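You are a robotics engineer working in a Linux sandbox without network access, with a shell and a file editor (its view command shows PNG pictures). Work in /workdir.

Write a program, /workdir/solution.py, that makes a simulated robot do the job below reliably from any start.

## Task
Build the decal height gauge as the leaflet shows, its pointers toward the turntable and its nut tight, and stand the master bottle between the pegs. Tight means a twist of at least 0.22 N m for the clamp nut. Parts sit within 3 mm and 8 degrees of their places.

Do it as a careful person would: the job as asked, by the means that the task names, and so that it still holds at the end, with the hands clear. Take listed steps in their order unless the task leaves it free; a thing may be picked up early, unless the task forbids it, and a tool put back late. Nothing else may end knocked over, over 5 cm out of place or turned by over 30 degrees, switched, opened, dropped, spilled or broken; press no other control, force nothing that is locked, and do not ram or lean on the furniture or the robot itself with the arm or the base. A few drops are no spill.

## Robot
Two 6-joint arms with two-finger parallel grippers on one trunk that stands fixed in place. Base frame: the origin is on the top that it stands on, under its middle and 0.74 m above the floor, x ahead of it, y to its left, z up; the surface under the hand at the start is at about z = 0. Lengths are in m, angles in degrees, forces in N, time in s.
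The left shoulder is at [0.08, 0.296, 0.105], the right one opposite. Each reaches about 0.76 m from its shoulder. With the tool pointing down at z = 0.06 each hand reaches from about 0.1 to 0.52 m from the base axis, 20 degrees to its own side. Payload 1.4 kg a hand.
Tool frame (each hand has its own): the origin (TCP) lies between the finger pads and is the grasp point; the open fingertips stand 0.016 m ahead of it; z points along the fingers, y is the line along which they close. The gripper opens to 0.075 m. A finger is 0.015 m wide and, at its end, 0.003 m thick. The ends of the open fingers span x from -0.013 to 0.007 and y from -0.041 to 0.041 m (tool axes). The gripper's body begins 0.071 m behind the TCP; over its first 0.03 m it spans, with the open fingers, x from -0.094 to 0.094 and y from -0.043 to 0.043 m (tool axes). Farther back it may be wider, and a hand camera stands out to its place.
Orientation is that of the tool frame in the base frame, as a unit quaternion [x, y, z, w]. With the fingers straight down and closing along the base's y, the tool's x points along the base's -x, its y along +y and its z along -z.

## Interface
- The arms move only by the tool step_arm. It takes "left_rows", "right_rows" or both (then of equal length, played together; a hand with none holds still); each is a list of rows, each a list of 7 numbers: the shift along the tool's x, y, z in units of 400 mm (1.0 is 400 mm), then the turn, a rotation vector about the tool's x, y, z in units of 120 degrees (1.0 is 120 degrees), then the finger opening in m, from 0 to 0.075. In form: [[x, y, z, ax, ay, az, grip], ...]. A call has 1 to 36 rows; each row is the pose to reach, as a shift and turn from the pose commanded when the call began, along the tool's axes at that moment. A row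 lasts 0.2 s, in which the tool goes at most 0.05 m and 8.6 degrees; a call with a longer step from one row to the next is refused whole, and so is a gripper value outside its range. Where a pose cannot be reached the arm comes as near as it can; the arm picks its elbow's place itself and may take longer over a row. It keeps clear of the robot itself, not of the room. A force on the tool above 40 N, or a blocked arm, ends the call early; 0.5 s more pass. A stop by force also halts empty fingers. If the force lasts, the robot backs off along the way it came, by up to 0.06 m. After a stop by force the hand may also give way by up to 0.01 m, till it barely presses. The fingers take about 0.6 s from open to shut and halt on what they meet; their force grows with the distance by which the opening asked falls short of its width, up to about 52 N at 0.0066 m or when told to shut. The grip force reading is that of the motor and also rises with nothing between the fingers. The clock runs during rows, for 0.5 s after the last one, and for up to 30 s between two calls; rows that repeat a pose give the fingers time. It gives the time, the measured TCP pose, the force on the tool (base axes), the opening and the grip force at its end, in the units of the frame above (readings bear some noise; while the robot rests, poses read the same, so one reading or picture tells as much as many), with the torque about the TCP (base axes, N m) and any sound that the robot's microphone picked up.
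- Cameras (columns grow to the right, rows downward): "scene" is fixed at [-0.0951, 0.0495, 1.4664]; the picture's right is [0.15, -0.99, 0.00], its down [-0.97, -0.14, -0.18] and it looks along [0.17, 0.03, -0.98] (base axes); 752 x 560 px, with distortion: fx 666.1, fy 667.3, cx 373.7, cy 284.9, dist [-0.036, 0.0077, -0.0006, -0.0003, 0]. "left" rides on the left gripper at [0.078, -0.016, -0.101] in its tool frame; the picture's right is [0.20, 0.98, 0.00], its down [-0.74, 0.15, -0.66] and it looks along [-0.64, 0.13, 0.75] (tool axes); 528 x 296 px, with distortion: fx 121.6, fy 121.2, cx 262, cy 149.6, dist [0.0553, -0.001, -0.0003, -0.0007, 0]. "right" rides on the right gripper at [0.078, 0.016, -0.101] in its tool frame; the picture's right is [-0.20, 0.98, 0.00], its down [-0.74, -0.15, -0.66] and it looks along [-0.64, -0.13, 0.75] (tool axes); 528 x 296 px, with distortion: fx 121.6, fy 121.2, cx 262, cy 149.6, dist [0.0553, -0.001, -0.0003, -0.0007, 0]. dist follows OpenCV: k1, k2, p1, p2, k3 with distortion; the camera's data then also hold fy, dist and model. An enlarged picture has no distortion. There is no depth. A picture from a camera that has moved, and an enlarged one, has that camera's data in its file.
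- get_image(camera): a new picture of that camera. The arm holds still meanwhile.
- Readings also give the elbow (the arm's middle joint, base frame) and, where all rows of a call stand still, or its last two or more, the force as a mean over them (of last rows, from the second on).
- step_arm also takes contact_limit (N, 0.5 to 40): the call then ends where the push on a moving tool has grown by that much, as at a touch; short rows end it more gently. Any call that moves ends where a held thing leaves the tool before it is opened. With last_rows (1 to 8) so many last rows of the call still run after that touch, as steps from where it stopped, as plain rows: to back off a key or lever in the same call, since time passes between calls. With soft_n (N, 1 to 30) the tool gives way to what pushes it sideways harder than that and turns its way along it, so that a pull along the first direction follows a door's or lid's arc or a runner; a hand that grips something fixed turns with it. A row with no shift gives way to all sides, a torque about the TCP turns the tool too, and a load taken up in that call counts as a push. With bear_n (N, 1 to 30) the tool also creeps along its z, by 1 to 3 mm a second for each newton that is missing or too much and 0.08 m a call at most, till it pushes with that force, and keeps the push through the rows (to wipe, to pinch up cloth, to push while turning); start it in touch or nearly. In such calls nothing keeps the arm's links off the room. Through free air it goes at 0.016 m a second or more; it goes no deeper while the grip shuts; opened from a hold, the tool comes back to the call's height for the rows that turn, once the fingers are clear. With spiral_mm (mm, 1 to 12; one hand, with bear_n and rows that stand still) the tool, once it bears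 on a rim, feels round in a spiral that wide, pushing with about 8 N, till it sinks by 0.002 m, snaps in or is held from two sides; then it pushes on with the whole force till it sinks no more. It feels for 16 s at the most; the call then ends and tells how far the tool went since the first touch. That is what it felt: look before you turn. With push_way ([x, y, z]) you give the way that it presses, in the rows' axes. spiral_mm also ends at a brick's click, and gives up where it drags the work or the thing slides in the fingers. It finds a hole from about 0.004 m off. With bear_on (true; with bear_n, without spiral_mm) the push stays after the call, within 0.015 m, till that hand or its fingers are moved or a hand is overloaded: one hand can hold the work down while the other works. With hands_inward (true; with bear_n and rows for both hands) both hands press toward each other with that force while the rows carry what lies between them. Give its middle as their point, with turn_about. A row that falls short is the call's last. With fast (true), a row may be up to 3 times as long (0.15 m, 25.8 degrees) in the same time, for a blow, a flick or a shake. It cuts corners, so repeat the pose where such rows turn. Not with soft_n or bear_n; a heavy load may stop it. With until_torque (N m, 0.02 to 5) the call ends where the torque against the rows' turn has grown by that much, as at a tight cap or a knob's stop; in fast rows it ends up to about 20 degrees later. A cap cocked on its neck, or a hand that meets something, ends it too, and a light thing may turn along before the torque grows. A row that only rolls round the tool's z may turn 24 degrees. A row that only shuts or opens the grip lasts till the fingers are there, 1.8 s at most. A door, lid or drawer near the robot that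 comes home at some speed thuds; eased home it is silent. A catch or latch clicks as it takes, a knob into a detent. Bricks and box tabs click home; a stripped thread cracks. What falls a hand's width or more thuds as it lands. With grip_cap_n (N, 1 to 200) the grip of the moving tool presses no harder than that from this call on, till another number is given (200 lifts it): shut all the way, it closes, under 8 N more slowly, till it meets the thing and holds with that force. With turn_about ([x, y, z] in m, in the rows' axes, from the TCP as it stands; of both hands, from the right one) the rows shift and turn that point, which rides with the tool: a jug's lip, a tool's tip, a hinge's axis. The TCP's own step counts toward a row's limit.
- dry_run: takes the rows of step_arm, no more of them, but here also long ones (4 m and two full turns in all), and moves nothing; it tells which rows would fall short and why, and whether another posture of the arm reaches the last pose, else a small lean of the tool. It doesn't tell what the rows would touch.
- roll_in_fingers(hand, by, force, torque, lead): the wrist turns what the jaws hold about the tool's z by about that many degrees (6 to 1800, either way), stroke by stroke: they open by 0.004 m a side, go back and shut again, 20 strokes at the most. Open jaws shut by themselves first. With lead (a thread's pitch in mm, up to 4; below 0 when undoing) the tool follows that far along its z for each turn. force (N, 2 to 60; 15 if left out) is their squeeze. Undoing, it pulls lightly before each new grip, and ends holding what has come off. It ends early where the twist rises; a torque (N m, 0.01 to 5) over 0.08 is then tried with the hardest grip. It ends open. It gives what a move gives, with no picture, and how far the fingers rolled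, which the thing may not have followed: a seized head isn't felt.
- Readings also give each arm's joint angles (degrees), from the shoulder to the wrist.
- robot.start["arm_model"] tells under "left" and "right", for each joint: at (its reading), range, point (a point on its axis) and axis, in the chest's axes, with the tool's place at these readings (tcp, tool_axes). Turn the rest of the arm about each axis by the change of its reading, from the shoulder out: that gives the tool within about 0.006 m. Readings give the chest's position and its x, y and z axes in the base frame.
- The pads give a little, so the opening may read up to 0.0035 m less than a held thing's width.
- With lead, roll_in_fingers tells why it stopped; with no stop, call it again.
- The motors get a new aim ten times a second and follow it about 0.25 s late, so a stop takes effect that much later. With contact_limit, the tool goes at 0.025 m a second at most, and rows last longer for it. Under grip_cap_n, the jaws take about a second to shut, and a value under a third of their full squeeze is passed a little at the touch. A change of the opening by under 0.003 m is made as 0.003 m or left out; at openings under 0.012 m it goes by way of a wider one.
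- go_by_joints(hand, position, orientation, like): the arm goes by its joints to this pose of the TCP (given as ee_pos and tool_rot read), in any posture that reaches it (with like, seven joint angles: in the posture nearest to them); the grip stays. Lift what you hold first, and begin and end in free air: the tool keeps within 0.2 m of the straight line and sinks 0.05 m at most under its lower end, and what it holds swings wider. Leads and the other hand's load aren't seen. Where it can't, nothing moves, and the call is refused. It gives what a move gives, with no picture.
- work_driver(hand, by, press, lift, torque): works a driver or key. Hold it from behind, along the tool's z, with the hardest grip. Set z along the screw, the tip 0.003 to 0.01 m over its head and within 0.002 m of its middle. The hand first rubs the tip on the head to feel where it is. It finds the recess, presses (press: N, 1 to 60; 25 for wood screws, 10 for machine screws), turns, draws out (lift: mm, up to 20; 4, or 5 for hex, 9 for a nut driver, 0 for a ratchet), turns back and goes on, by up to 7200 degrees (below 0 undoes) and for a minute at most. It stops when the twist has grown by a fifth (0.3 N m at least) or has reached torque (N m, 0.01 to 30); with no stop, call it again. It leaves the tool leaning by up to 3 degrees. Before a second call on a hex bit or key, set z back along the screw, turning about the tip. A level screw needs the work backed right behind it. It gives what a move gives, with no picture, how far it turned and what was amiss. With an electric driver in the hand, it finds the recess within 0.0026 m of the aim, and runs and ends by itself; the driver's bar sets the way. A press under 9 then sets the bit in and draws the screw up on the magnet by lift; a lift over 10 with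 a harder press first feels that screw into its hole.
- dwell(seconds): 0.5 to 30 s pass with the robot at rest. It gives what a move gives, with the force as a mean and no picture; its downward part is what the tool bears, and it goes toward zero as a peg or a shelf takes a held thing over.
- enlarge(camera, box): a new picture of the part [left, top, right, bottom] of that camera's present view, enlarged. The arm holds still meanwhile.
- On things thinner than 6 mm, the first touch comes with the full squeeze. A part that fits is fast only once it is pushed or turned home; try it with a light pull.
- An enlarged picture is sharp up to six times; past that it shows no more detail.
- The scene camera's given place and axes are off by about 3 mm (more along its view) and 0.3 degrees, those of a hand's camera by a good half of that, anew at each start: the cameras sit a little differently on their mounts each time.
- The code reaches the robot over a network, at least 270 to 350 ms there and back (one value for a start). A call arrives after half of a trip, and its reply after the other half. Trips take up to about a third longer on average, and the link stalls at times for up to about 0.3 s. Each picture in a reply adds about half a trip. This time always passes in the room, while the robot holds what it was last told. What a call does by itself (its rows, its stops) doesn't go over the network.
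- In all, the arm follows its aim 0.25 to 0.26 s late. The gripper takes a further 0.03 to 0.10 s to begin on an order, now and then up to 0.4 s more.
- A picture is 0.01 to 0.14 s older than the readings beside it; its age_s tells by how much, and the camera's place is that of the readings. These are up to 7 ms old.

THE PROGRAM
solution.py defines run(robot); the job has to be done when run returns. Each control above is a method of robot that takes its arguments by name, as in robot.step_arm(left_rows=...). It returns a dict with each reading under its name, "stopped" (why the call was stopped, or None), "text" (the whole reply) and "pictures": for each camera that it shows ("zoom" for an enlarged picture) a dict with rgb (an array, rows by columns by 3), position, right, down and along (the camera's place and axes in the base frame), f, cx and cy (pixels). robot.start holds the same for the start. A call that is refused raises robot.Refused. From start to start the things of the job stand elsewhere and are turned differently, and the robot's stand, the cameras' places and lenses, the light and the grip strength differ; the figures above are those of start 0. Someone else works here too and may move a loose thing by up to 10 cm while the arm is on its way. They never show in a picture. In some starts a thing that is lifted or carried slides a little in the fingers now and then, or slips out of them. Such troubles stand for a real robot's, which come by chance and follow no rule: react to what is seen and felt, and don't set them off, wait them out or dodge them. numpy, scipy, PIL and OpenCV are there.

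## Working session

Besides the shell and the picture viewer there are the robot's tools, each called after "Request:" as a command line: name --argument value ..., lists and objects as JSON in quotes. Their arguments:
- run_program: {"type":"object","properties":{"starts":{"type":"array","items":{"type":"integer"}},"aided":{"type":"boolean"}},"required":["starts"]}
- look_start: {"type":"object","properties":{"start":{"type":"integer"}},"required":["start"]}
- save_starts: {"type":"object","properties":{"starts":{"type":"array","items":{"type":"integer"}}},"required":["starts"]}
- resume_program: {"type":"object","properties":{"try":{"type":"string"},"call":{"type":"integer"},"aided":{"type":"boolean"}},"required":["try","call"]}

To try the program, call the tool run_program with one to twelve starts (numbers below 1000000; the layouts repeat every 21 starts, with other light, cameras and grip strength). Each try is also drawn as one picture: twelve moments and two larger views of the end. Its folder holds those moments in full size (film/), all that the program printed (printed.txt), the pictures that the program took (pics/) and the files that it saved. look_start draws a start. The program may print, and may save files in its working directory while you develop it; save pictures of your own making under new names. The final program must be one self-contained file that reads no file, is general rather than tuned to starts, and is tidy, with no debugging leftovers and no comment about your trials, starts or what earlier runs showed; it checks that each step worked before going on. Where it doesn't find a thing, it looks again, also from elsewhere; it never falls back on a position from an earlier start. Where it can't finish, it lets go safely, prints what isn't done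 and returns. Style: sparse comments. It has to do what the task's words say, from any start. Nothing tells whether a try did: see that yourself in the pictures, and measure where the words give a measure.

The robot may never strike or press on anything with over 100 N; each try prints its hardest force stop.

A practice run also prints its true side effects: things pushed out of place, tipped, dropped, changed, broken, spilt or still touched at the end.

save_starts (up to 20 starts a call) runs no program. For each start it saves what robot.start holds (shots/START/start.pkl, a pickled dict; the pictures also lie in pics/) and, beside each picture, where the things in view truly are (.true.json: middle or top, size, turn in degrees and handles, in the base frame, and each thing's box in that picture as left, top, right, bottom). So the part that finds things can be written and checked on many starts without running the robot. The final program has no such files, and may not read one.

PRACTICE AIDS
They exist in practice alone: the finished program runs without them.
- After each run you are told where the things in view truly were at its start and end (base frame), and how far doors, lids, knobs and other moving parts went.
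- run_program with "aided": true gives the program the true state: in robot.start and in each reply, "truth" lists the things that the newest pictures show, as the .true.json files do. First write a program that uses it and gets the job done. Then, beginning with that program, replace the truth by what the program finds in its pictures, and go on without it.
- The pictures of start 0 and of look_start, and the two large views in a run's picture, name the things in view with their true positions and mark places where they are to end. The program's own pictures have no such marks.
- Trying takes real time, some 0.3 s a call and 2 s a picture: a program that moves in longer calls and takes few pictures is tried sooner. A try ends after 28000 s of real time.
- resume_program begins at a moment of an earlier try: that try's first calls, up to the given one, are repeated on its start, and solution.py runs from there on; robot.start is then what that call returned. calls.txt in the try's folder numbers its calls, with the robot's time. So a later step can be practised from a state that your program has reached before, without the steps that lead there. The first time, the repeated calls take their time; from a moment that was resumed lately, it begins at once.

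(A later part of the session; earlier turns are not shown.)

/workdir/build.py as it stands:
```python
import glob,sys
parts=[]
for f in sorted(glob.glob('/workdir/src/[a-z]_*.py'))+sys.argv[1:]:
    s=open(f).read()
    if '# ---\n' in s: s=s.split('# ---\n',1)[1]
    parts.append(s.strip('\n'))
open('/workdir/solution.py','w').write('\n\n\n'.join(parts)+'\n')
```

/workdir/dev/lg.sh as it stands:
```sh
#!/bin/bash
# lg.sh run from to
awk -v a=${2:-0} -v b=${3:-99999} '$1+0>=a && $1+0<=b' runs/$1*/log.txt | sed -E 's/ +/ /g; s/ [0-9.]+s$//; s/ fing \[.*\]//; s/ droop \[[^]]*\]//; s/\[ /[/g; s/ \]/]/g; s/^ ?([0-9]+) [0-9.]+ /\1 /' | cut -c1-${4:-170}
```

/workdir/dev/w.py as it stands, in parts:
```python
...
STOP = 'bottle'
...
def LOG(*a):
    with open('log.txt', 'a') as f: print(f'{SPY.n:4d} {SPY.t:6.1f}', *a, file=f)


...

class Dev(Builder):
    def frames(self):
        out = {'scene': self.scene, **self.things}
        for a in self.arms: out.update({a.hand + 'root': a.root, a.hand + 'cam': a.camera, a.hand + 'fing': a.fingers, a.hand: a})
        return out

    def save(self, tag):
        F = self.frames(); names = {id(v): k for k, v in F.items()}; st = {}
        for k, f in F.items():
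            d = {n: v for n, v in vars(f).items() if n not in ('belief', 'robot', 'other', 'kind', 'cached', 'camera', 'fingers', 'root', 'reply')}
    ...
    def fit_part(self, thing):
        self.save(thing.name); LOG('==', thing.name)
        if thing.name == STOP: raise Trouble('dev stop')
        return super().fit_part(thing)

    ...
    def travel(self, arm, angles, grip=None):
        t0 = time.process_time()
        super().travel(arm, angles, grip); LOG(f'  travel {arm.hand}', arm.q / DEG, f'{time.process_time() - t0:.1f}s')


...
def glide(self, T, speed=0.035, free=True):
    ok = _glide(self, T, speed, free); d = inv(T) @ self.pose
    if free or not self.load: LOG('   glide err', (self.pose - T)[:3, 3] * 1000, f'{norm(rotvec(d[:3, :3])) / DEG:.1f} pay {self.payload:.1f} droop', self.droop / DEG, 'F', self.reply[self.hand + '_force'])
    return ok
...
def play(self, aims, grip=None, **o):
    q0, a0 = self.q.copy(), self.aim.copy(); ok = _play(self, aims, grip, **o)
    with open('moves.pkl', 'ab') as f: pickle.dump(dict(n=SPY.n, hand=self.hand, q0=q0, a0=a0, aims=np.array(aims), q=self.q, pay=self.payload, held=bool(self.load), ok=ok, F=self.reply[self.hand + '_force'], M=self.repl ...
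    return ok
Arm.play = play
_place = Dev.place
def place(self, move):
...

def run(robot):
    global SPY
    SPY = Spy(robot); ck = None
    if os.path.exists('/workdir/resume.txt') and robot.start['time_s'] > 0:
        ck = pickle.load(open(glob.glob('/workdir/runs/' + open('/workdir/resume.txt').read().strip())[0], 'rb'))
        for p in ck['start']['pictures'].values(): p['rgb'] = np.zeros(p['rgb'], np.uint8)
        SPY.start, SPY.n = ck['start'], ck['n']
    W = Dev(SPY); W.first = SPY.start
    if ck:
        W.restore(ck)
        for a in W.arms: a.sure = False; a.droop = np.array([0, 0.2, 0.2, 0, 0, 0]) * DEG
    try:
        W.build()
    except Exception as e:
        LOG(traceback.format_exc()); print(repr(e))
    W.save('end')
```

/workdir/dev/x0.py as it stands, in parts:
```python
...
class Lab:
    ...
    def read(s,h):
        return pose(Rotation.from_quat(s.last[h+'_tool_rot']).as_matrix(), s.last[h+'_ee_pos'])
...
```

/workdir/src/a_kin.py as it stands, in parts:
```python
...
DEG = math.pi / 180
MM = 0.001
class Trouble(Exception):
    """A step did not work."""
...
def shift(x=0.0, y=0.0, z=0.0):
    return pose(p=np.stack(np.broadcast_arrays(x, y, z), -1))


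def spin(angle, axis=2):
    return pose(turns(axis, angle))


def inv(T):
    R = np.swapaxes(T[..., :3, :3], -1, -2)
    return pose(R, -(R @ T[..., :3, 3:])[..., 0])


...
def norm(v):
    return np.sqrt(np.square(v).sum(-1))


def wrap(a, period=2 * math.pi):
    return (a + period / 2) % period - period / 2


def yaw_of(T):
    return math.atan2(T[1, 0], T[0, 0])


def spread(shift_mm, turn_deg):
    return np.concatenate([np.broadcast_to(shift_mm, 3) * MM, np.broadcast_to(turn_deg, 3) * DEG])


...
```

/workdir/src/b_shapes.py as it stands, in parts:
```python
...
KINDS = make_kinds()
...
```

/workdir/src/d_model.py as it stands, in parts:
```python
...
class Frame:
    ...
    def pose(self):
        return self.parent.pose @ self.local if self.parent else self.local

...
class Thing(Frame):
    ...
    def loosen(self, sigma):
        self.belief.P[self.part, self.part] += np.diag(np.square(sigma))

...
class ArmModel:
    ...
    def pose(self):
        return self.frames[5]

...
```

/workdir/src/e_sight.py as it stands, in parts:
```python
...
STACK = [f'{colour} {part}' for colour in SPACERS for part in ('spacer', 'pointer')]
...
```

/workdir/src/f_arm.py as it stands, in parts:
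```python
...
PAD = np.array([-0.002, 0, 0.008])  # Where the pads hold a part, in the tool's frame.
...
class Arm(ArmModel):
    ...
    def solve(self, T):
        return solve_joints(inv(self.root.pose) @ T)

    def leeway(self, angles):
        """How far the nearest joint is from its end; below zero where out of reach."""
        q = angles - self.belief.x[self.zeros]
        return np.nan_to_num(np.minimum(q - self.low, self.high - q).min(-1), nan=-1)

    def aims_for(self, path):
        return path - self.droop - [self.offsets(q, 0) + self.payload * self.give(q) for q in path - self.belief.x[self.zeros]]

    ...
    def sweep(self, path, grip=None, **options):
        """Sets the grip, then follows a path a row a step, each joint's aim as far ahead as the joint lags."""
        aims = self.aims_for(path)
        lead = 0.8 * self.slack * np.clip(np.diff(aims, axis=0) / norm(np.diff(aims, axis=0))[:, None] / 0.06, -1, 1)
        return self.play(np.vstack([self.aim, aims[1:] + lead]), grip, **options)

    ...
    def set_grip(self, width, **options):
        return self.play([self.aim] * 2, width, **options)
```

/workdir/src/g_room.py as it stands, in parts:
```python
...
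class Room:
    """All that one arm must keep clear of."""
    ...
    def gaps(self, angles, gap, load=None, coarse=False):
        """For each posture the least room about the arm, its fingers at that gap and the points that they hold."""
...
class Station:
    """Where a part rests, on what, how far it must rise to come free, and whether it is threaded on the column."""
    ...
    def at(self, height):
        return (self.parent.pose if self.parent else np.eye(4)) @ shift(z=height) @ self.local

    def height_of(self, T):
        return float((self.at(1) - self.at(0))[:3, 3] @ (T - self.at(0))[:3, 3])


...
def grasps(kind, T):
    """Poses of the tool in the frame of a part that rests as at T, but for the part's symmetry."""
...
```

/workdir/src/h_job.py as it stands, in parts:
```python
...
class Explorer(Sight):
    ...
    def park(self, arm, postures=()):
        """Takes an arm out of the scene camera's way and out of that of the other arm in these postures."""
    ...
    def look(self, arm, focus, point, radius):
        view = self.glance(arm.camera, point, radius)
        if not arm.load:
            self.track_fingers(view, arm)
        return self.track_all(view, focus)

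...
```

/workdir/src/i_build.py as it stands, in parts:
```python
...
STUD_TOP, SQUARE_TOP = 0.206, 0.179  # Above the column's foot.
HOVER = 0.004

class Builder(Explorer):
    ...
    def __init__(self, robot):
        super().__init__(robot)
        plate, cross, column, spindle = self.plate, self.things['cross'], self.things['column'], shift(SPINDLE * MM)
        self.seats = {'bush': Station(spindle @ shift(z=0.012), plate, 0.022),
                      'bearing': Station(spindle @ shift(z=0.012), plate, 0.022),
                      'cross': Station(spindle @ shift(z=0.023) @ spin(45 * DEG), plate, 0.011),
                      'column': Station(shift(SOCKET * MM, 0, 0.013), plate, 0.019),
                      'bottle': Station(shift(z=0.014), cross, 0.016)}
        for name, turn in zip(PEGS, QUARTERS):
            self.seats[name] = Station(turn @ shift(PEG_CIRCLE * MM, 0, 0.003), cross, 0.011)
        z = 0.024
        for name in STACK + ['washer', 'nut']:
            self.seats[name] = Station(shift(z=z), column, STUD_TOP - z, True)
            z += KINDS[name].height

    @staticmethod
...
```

```bash
cd /workdir; dev/lg.sh 022_start13 437 600 170 | grep -v ' see .*z[1-2]\.' | sed -E 's/(plate|column|washer|purple [a-z]*) [0-9.]+\/[0-9.]+;//g' | head -90
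```

```text
467 == nut
468 pick left grip 0 tilt 35 cost 0.5 short 0 
470 travel left [-42.5 23.3 5.4 23.7 -4.2 -3.4]
472 see left z4.2 nut 0.51/1.0 e=[-3.9 0. -1.1]t0
473 glide err [1.3 -0.3 1.7] 0.2 pay 0.0 F [0.3, 0.4, 1.0]
474 see left z5.1 nut 0.70/1.0 e=[-4.3 0.5 -0.6]t0
475 glide err [-0.1 0.6 -1.2] 0.2 pay 0.0 F [-0.3, 0.4, -0.6]
476 held gap 34.8 off [-0.9 0. -0.4] [-0. -0.1 -0.]
477 glide err [-0.6 -0.4 -0.1] 0.1 pay 0.2 F [0.6, -0.9, 0.2]
478 travel left [-28.6 -16.7 0.3 70.6 -4.8 -2.5]
480 glide err [-1.1 -0.1 -0.] 0.2 pay 0.2 F [0.3, 0.6, 1.1]
481 see left z5.0 column 0.78/0.1 e=[-5.2 1.6 -0.]y-0.9t0; nut 0.70/1.0 e=[-3.8 0.8 0.5]t1
482 glide err [0.3 -0. 0.7] 0.1 pay 0.2 F [0.7, -0.9, 0.5]
483 see left z4.9 column 0.79/0.1 e=[-5.2 1.6 -0.]y-0.9t0; nut 0.76/1.0 e=[-3.3 0.8 0.7]t1
484 sink to 9.0: from [0.2 0.2 19.7] [0. -0. 0.1] got [-0.2 -0.1 9.3] [-0. -0. -0.1] True F [1.1, -0.1, 0.7]
485 see left z5.5 nut 0.71/1.0 e=[-3.5 1.5 0.1]t1
485 on nut h 9.14 pad [-0.8 -1.2 23.] gap 34.8 F [1.1, -0.1, 0.7] M [0.01, 0.0, -0.03] 51.3 None
485 [48 42 36 30 24 18 12 6 0 -6 -12 -18 -24 -30 -36 -42 -48]
486 back nut h 7.48 pad [0.2 -1. 21.3] gap 34.8 F [0.0, 2.8, -3.3] M [-0.04, -0.02, -0.03] 51.1 None
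487 turned nut h 6.12 pad [-0.6 -0.6 20.] gap 34.8 F [-2.9, -0.9, -3.1] M [0.02, -0.05, 0.09] 50.9 None
489 see left z5.5 nut 0.77/1.0 e=[-5.5 2.5 0.2]t0
489 open nut h 6.30 pad [1.6 -1.2 22.2] gap 51.8 F [-0.4, 2.0, -3.9] M [-0.09, -0.01, -0.05] 0.0 None
490 turned nut h 6.30 pad [-1.2 1.1 22.8] gap 34.8 F [-3.0, 0.2, 0.0] M [0.15, 0.2, 0.1] 51.1 None
492 see left z5.5 nut 0.76/1.0 e=[-5.4 2.6 -0.1]t0
492 open nut h 6.08 pad [0.9 -0.6 18.6] gap 51.8 F [-0.5, 3.6, -3.6] M [-0.05, -0.02, -0.02] 0.0 None
493 turned nut h 6.08 pad [-0.2 -0.4 18.7] gap 34.4 F [-2.8, -0.6, -2.5] M [0.07, -0.05, 0.09] 51.1 None
495 see left z5.5 nut 0.81/1.0 e=[-5.2 2.6 -0.5]t0
495 open nut h 5.72 pad [1.2 -0.6 18.6] gap 52.5 F [-1.1, 2.8, -3.7] M [-0.06, -0.01, -0.06] 0.1 None
496 turned nut h 5.72 pad [-1.1 0.5 18.8] gap 34.0 F [-2.9, -0.1, -3.8] M [-0.01, 0.0, 0.09] 51.2 None
498 see left z5.5 nut 0.78/1.0 e=[-5.2 2.7 0.2]t0
498 open nut h 5.39 pad [0.6 -1.3 18.4] gap 52.2 F [-0.7, 2.9, -3.5] M [-0.03, -0.01, -0.08] 0.1 None
499 turned nut h 5.39 pad [-1.3 0.3 18.7] gap 34.4 F [-3.0, -0.3, -2.4] M [0.01, 0.02, 0.08] 50.9 None
501 see left z5.5 nut 0.78/1.0 e=[-5.3 2.8 -0.2]t0
501 open nut h 5.09 pad [1. -1.1 17.7] gap 51.4 F [-2.0, 1.9, -3.6] M [-0.03, -0.01, -0.06] 0.1 None
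502 turned nut h 5.09 pad [-1.5 0.6 17.9] gap 34.8 F [-1.7, -1.0, -3.1] M [-0.04, -0.01, 0.1] 50.7 None
504 see left z5.5 nut 0.78/1.0 e=[-5.3 2.9 -0.7]t0
504 open nut h 4.61 pad [0.7 -1. 18.2] gap 51.8 F [-1.0, 2.7, -3.8] M [-0.01, 0.02, -0.05] 0.0 None
505 turned nut h 4.61 pad [-1.4 1. 18.4] gap 34.8 F [-2.6, -0.4, -2.5] M [0.06, 0.05, 0.1] 50.8 None
507 see left z5.5 nut 0.80/1.0 e=[-5.3 2.9 0.2]t0
507 open nut h 4.48 pad [0.5 -1. 16.9] gap 51.8 F [-1.4, 2.5, -3.1] M [-0.03, -0.02, -0.02] 0.0 None
508 turned nut h 4.48 pad [-2.1 0.3 17.9] gap 34.4 F [-3.2, -1.4, -3.0] M [-0.06, -0.03, 0.05] 50.5 None
510 see left z5.5 nut 0.77/1.0 e=[-5.2 2.8 -0.2]t0
510 open nut h 4.12 pad [0.3 -1.5 17.3] gap 52.5 F [-0.1, 2.4, -2.7] M [-0.04, 0.02, -0.05] 0.1 None
511 turned nut h 4.12 pad [-1.5 0.7 17.3] gap 34.0 F [-3.8, -0.3, -3.1] M [0.01, -0.08, 0.11] 50.5 None
513 see left z5.5 nut 0.78/1.0 e=[-5.3 2.9 -0.5]t0
513 open nut h 3.79 pad [0.2 -1.5 16.9] gap 52.2 F [-0.3, 3.8, -3.5] M [-0.04, 0.02, -0.01] 0.1 None
514 turned nut h 3.79 pad [-1.8 1.4 17.1] gap 34.4 F [-3.1, -0.9, -2.8] M [-0.05, 0.03, 0.06] 51.1 None
516 see left z5.5 nut 0.80/1.0 e=[-5.3 3. 0.2]t0
516 open nut h 3.50 pad [0.6 -1.4 15.6] gap 51.4 F [-0.3, 2.9, -3.2] M [-0.05, -0.02, -0.07] 0.1 None
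517 turned nut h 3.50 pad [-1.3 0.9 16.] gap 34.8 F [-2.6, -1.3, -2.6] M [-0.05, -0.02, 0.08] 51.0 None
519 see left z5.5 nut 0.81/1.0 e=[-5.3 3.1 -0.2]t0
519 open nut h 3.19 pad [0.5 -0.7 15.4] gap 51.8 F [-0.8, 2.3, -3.4] M [-0.06, 0.02, -0.05] 0.1 None
520 turned nut h 3.19 pad [-1.2 1.4 16.2] gap 34.8 F [-2.6, -2.1, -2.8] M [0.0, 0.05, 0.08] 51.2 None
522 see left z5.5 nut 0.78/1.0 e=[-5.4 3. -0.5]t0
522 open nut h 2.82 pad [0.2 -0.6 15.1] gap 51.8 F [-0.7, 2.7, -3.6] M [-0.07, -0.01, -0.02] 0.0 None
523 turned nut h 2.82 pad [-1.2 1.3 15.4] gap 34.8 F [-2.3, -1.1, -2.8] M [-0.05, -0.03, 0.08] 50.7 None
525 see left z5.5 nut 0.82/1.0 e=[-5.3 2.9 0.3]t0
525 open nut h 2.64 pad [0.2 -0.3 15.5] gap 51.4 F [-0.7, 2.0, -2.7] M [0.0, -0.03, -0.08] 0.0 None
526 turned nut h 2.64 pad [-2.1 0.9 15.6] gap 34.0 F [-3.2, -1.3, -2.4] M [-0.06, -0.01, 0.07] 50.9 None
528 see left z5.5 nut 0.79/1.0 e=[-5.4 2.9 0.]t0
528 open nut h 2.37 pad [-0.7 -1.6 15.1] gap 52.2 F [-0.4, 2.4, -2.9] M [-0.05, 0.01, -0.08] 0.0 None
528 Traceback (most recent call last):
```

```bash
cd /workdir; cat > src/j_nut.py <<'E'
from i_build import *
# ---
TIGHT = 0.5  # N m as the motors read it, which includes their friction.
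NUT_GAP = 0.052


class Fitter(Builder):
    """Screws the nut down. The wrist cannot stand upright that high, so the whole hand swings about the stud."""

    def widest_swing(self, nut):
        """The arm, its grasp and the turns about the stud, clockwise, of the longest free stroke."""
        yaws, swings = np.arange(360, -360, -3) * DEG, []
        for arm in self.arms:
            room = Room(self, arm, alone=True)
            for (k, tilt), tool in grasps(nut.kind, np.eye(4)).items():
                angles = arm.solve(self.home.at(0.01) @ spin(yaws) @ tool)
                free = (arm.leeway(angles) > 5 * DEG) & (np.abs(angles[:, 4]) < 60 * DEG) & (0 < tilt < 55 * DEG)
                if free.any():
                    free[free] = room.gaps(angles[free], NUT_GAP, None, True) > 0.003
                    run = max(np.split(np.flatnonzero(free), np.flatnonzero(np.diff(np.flatnonzero(free)) > 1) + 1), key=len)
                    reach = norm(nut.middle - arm.origin[:3, 3])
                    swings.append((len(run) - 30 * reach - 5 * tilt, arm, tool, yaws[run][:33]))
        if not swings:
            raise Trouble('no hand can turn the nut')
        return max(swings, key=lambda swing: swing[0])[1:]

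    def twist_on(self, arm):
        """The clockwise torque about the stud that the motors read."""
        force, torque = (np.array(arm.reply[arm.hand + key]) for key in ('_force', '_ft_torque'))
        return torque[2] + np.cross((arm.pose[:3, :3] @ -PAD), force)[2]

    def tighten(self):
        nut = self.things['nut']
        arm, tool, yaws = self.widest_swing(nut)

        def poses(yaws, heights):
            return self.home.at(heights) @ spin(yaws) @ tool @ inv(arm.fingers.local)

        height = self.home.height_of(nut.pose)
        self.park(arm.other, arm.solve(poses(yaws[::6], height + 0.02)))
        self.travel(arm, arm.solve(poses(yaws[len(yaws) // 2], height + 0.025)), NUT_GAP)
        self.look(arm, [nut], nut.middle, 0.05)
        arm.glide(poses(yaws[len(yaws) // 2], height))
        arm.sweep(arm.solve(poses(yaws[len(yaws) // 2::-2], height)))
        for stroke in range(60):
            nut.loosen(spread((0.1, 0.1, 0.7), (0.3, 0.3, 0)))
            self.look(arm, [nut], nut.middle - [0, 0, 0.005], 0.03)
            height = self.home.height_of(nut.pose)
            turn = yaws[::1 if height < 0.9 * MM else 2]
            done = arm.sweep(arm.solve(poses(turn, height - np.linspace(0, 0.002, len(turn)))), 0.0, until_torque=0.2)
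            self.note(arm, done)
            here = yaw_of(inv(self.home.at(0)) @ arm.pose @ inv(tool))
            here = turn[np.abs(wrap(turn - here)).argmin()] if not done else turn[-1]
            if not done:
                for extra in np.arange(1, 14) * 2 * DEG:
                    arm.play(arm.aims_for(arm.solve(poses(np.array([here - extra] * 3), height))))
                    self.note(arm, extra / DEG)
                    if self.twist_on(arm) > 1.3:
                        break
                arm.set_grip(NUT_GAP)
                self.note(arm, 'open')
                self.look(arm, [nut], nut.middle - [0, 0, 0.005], 0.03)
                return
            arm.sweep(arm.solve(poses(np.linspace(here, yaws[0], int((yaws[0] - here) / (6.5 * DEG)) + 2), height)), NUT_GAP)
E
python - <<'E'
p='src/i_build.py'; s=open(p).read()
s=s.replace("""        for name in STACK + ['washer', 'nut']:
            self.seats[name] = Station(shift(z=z), column, STUD_TOP - z, True)
            z += KINDS[name].height
""","""        for name in STACK + ['washer']:
            self.seats[name] = Station(shift(z=z), column, STUD_TOP - z, True)
            z += KINDS[name].height
        self.home = Station(shift(z=z), column)
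        self.seats['nut'] = Station(shift(z=z + THREAD), column, STUD_TOP - z - THREAD, True)
""")
s=s.replace("HOVER = 0.004","THREAD = 0.007  # Where the nut meets the thread, above its home.\nHOVER = 0.004")
open(p,'w').write(s)
p='dev/w.py'; s=open(p).read()
a=s.index("_place = Dev.place"); b=s.index("def run(robot)")
s=s[:a]+s[b:]
s=s.replace("class Dev(Builder):\n","""class Dev(Fitter):
    def note(self, arm, tag):
        r = arm.reply; n = inv(self.home.at(0)) @ arm.pose @ shift(*PAD)
        LOG(tag, f'nut h {self.home.height_of(self.things["nut"].pose) * 1000:.2f} pad', n[:3, 3] * 1000, f'yaw {math.atan2(n[1, 1], n[0, 1]) / DEG:.1f} gap {arm.gap * 1000:.1f} F', r[arm.hand + '_force'], 'M', r[arm.hand + '_ft_torque'], f'tw {self.twist_on(arm):.2f}')

""")
s=s.replace("        if thing.name == STOP: raise Trouble('dev stop')","        if thing.name == STOP: self.tighten(); raise Trouble('dev stop')")
open(p,'w').write(s)
E
python build.py dev/w.py; echo '019_start13/ck_0467*' > resume.txt
```

```text
(no output)
```

Request:
resume_program --try "019_start13" --call 467 --aided true

```text
start 13: the program ran to its end; ended at 1254 s after 110 calls; force stops 0; side effects: none; picture: runs/023_start13/film.png
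truly, at the start (base frame, m): bronze bush middle [0.209, 0.357, 0.011], turned -165.0 degrees; thrust bearing middle [0.248, 0.425, 0.006], turned -18.0 degrees; turntable cross middle [0.181, 0.619, 0.007], turned 122.0 degrees; centring peg middle [0.38, 0.603, 0.017], turned -90.0 degrees; centring peg middle [0.38, 0.558, 0.017], turned -90.0 degrees; centring peg middle [0.38, 0.513, 0.017], turned -90.0 degrees; centring peg middle [0.352, 0.404, 0.014], turned -121.0 degrees; square column middle [0.176, 0.098, 0.103], turned -170.0 degrees; yellow spacer middle [0.322, -0.174, 0.008], turned 46.0 degrees; yellow pointer middle [0.285, -0.016, 0.006], turned -170.0 degrees; green spacer middle [0.49, 0.102, 0.014], turned -57.0 degrees; green pointer middle [0.267, -0.121, 0.006], turned -172.0 degrees; orange spacer middle [0.425, -0.143, 0.023], turned 39.0 degrees; orange pointer middle [0.323, 0.062, 0.006], turned -121.0 degrees; purple spacer middle [0.475, 0.054, 0.01], turned -85.0 degrees; purple pointer middle [0.325, -0.069, 0.006], turned -180.0 degrees
truly, at the end (base frame, m): turntable cross middle [0.296, 0.27, 0.03], turned 90.0 degrees; centring peg middle [0.326, 0.3, 0.039], turned -135.0 degrees; centring peg middle [0.326, 0.24, 0.039], turned -135.0 degrees; square column middle [0.295, 0.162, 0.116], turned -93.0 degrees; yellow spacer middle [0.295, 0.162, 0.045], turned 76.0 degrees; yellow pointer middle [0.296, 0.186, 0.059], turned -93.0 degrees; green spacer middle [0.295, 0.162, 0.079], turned -58.0 degrees; green pointer middle [0.296, 0.186, 0.099], turned -93.0 degrees; orange spacer middle [0.296, 0.162, 0.128], turned 67.0 degrees; orange pointer middle [0.297, 0.186, 0.156], turned -94.0 degrees; purple spacer middle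 [0.295, 0.162, 0.172], turned -90.0 degrees; purple pointer middle [0.298, 0.186, 0.188], turned -97.0 degrees; thick washer middle [0.295, 0.162, 0.198], turned 71.0 degrees; master bottle middle [0.46, 0.327, 0.104], turned -62.0 degrees; clamp nut middle [0.295, 0.162, 0.213], turned -153.0 degrees; gauge leaflet middle [0.63, 0.104, 0.133], turned -90.0 degrees
Trouble('dev stop')
```

```bash
cd /workdir; dev/lg.sh 023_start13 477 600 220 | grep -v ' see ' | head -90
```

```text
477 glide err [0.9 -0.7 1.9] 0.2 pay 0.2 F [0.3, 0.9, -1.0]
478 travel left [-28.4 -16.1 -0.5 70.9 -4.7 -2.4]
480 glide err [-0.5 -0.2 0.2] 0.2 pay 0.2 F [0.5, -1.1, 0.8]
482 sink to 2.0: from [-0.7 0. 12.1] [-0.1 0.3 -0.] got [0.3 -0.2 2.4] [-0.1 -0.1 -0.1] True F [0.6, -0.4, 0.7]
483 sink to -1.5: from [0.3 -0.2 2.4] [-0.1 -0.1 -0.1] got [-0.8 1. 0.2] [-0.2 -0.1 -0.1] True F [0.1, -0.1, 1.3]
487 == bottle
488 travel left [-31.5 -27.9 13.3 57.2 2.3 -9.4]
490 glide err [-0.2 0.1 0.3] 0.2 pay 0.0 F [0.4, 0.2, -1.5]
493 True nut h 6.91 pad [-0.1 -0.6 22.7] yaw -70.8 gap 34.4 F [-2.7, -0.8, 0.2] M [0.2, 0.09, 0.06] tw 0.08
496 True nut h 5.73 pad [-1.2 1. 22.9] yaw -71.2 gap 34.8 F [-2.5, 0.1, 0.8] M [0.14, 0.21, 0.12] tw 0.14
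499 True nut h 5.68 pad [-0.1 1.4 22.6] yaw -70.9 gap 34.8 F [-3.3, -1.5, -0.7] M [0.17, 0.15, 0.1] tw 0.13
502 True nut h 5.29 pad [-1.3 0.2 21.3] yaw -71.0 gap 34.4 F [-1.7, -0.7, -0.9] M [0.12, 0.05, 0.1] tw 0.11
505 True nut h 5.15 pad [-1.4 0.4 21.8] yaw -71.0 gap 34.0 F [-2.6, -1.7, -1.0] M [0.07, 0.06, 0.11] tw 0.13
508 True nut h 4.79 pad [-1.4 0.9 21.6] yaw -71.1 gap 34.4 F [-2.4, -0.8, 0.4] M [0.16, 0.07, 0.07] tw 0.09
511 True nut h 4.59 pad [-1.8 0.2 21.2] yaw -71.0 gap 34.8 F [-3.2, -0.6, -1.7] M [0.08, 0.07, 0.1] tw 0.12
514 True nut h 4.14 pad [-1.5 1.2 20.5] yaw -71.0 gap 34.8 F [-3.4, 0.0, 0.6] M [0.09, 0.14, 0.08] tw 0.10
517 True nut h 3.75 pad [-1.4 0.6 20.3] yaw -71.2 gap 34.4 F [-1.7, -0.7, -0.5] M [0.08, 0.05, 0.1] tw 0.11
520 True nut h 3.56 pad [-1.5 0.7 19.6] yaw -71.2 gap 34.0 F [-3.1, -0.9, -1.3] M [0.03, -0.01, 0.07] tw 0.09
523 True nut h 3.28 pad [-1.4 0.5 20.] yaw -70.9 gap 34.4 F [-2.3, -1.1, 0.2] M [0.09, 0.07, 0.08] tw 0.10
526 True nut h 3.12 pad [-1.5 0.6 18.5] yaw -71.2 gap 34.8 F [-2.4, -1.5, -2.2] M [0.04, 0.01, 0.11] tw 0.13
529 True nut h 2.91 pad [-1.7 1.3 19.4] yaw -71.1 gap 34.8 F [-2.5, -0.3, 0.0] M [0.05, 0.05, 0.08] tw 0.10
532 True nut h 2.59 pad [-1.5 1.2 18.3] yaw -71.0 gap 34.8 F [-3.5, -1.8, -0.3] M [0.03, 0.06, 0.07] tw 0.10
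535 True nut h 1.92 pad [-1.6 1.7 18.6] yaw -71.2 gap 34.4 F [-2.3, -0.8, 0.4] M [0.11, 0.15, 0.12] tw 0.14
538 True nut h 1.94 pad [-1.7 0.9 17.6] yaw -71.2 gap 34.0 F [-2.1, -2.0, -1.6] M [0.03, 0.04, 0.11] tw 0.13
541 True nut h 1.64 pad [-2.3 1.4 18.1] yaw -71.1 gap 34.8 F [-2.7, -0.6, 0.6] M [0.03, 0.08, 0.08] tw 0.10
544 True nut h 1.25 pad [-1.4 0.8 17.6] yaw -71.3 gap 34.8 F [-3.0, -1.3, -0.9] M [0.04, 0.03, 0.11] tw 0.13
547 True nut h 0.98 pad [-1.4 0.9 16.8] yaw -71.1 gap 34.8 F [-2.9, -1.4, -1.0] M [0.09, -0.01, 0.05] tw 0.07
550 True nut h 0.59 pad [-2.4 1.7 16.7] yaw -71.9 gap 34.4 F [-3.5, -0.5, -1.4] M [-0.02, 0.09, 0.09] tw 0.12
553 True nut h 0.29 pad [-2. 1.3 17.6] yaw -71.9 gap 34.0 F [-3.9, -1.0, 0.3] M [0.03, 0.08, 0.12] tw 0.15
556 True nut h -0.09 pad [-1.9 2.1 16.8] yaw -72.1 gap 34.4 F [-2.7, -1.6, 0.0] M [0.01, 0.11, 0.05] tw 0.07
559 True nut h -0.46 pad [-2.1 1.7 15.6] yaw -71.4 gap 34.8 F [-2.5, -0.8, -1.1] M [-0.06, 0.05, 0.24] tw 0.26
562 !! step_arm stopped in row 5 (left hand): the torque grew by the amount asked; the commanded pose is now the measured one []
562 False nut h -0.45 pad [1.6 1. 15.6] yaw 17.7 gap 34.8 F [-0.4, 2.6, -0.7] M [0.01, 0.1, -0.03] tw -0.05
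563 2.0 nut h -0.45 pad [1.7 -0.2 15.5] yaw 17.8 gap 34.8 F [-1.1, 1.5, 0.4] M [-0.06, 0.0, 0.09] tw 0.08
564 4.0 nut h -0.45 pad [0.1 -1. 15.9] yaw 16.4 gap 34.8 F [-1.8, -2.8, 2.0] M [-0.09, 0.05, 0.32] tw 0.34
565 6.0 nut h -0.45 pad [0.8 -0.9 16.1] yaw 14.6 gap 34.8 F [-0.1, -1.7, 0.9] M [-0.1, -0.02, 0.38] tw 0.39
566 8.0 nut h -0.45 pad [0.3 -1.2 16.2] yaw 13.0 gap 34.8 F [-0.9, -2.8, 0.9] M [-0.14, -0.08, 0.37] tw 0.39
567 10.0 nut h -0.45 pad [0.7 -1. 16.] yaw 11.0 gap 34.8 F [-0.9, -1.4, 1.7] M [-0.1, 0.0, 0.42] tw 0.43
568 12.0 nut h -0.45 pad [0.6 -0.5 16.1] yaw 9.1 gap 34.8 F [-0.1, -2.4, 2.1] M [-0.17, 0.05, 0.43] tw 0.45
569 14.0 nut h -0.45 pad [0.9 -1. 16.2] yaw 7.5 gap 34.8 F [-0.5, -3.3, 1.2] M [-0.14, -0.03, 0.46] tw 0.48
570 16.0 nut h -0.45 pad [0.8 -0.4 16.] yaw 5.3 gap 34.8 F [0.0, -3.0, 2.2] M [-0.07, 0.09, 0.5] tw 0.52
571 18.0 nut h -0.45 pad [1.1 -0.7 16.] yaw 3.7 gap 34.8 F [-1.2, -3.2, 1.9] M [-0.03, 0.06, 0.51] tw 0.53
572 20.0 nut h -0.45 pad [1.4 -0.7 16.4] yaw 1.7 gap 34.8 F [-0.9, -3.1, 1.7] M [-0.04, 0.1, 0.57] tw 0.59
573 22.0 nut h -0.45 pad [1.1 -0.9 16.4] yaw 0.1 gap 34.8 F [0.1, -3.5, 1.5] M [-0.09, 0.05, 0.6] tw 0.63
574 24.0 nut h -0.45 pad [1.5 -0.9 16.1] yaw -2.0 gap 34.8 F [-0.7, -4.3, 1.7] M [0.02, 0.04, 0.63] tw 0.66
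575 26.0 nut h -0.45 pad [1.4 -0.6 16.1] yaw -3.5 gap 34.8 F [-1.4, -3.4, 1.7] M [0.04, 0.07, 0.69] tw 0.72
576 open nut h -0.45 pad [-0.6 -0.5 16.4] yaw -6.7 gap 51.8 F [0.2, -2.1, 2.0] M [0.04, 0.01, 0.07] tw 0.08
577 Traceback (most recent call last):
```

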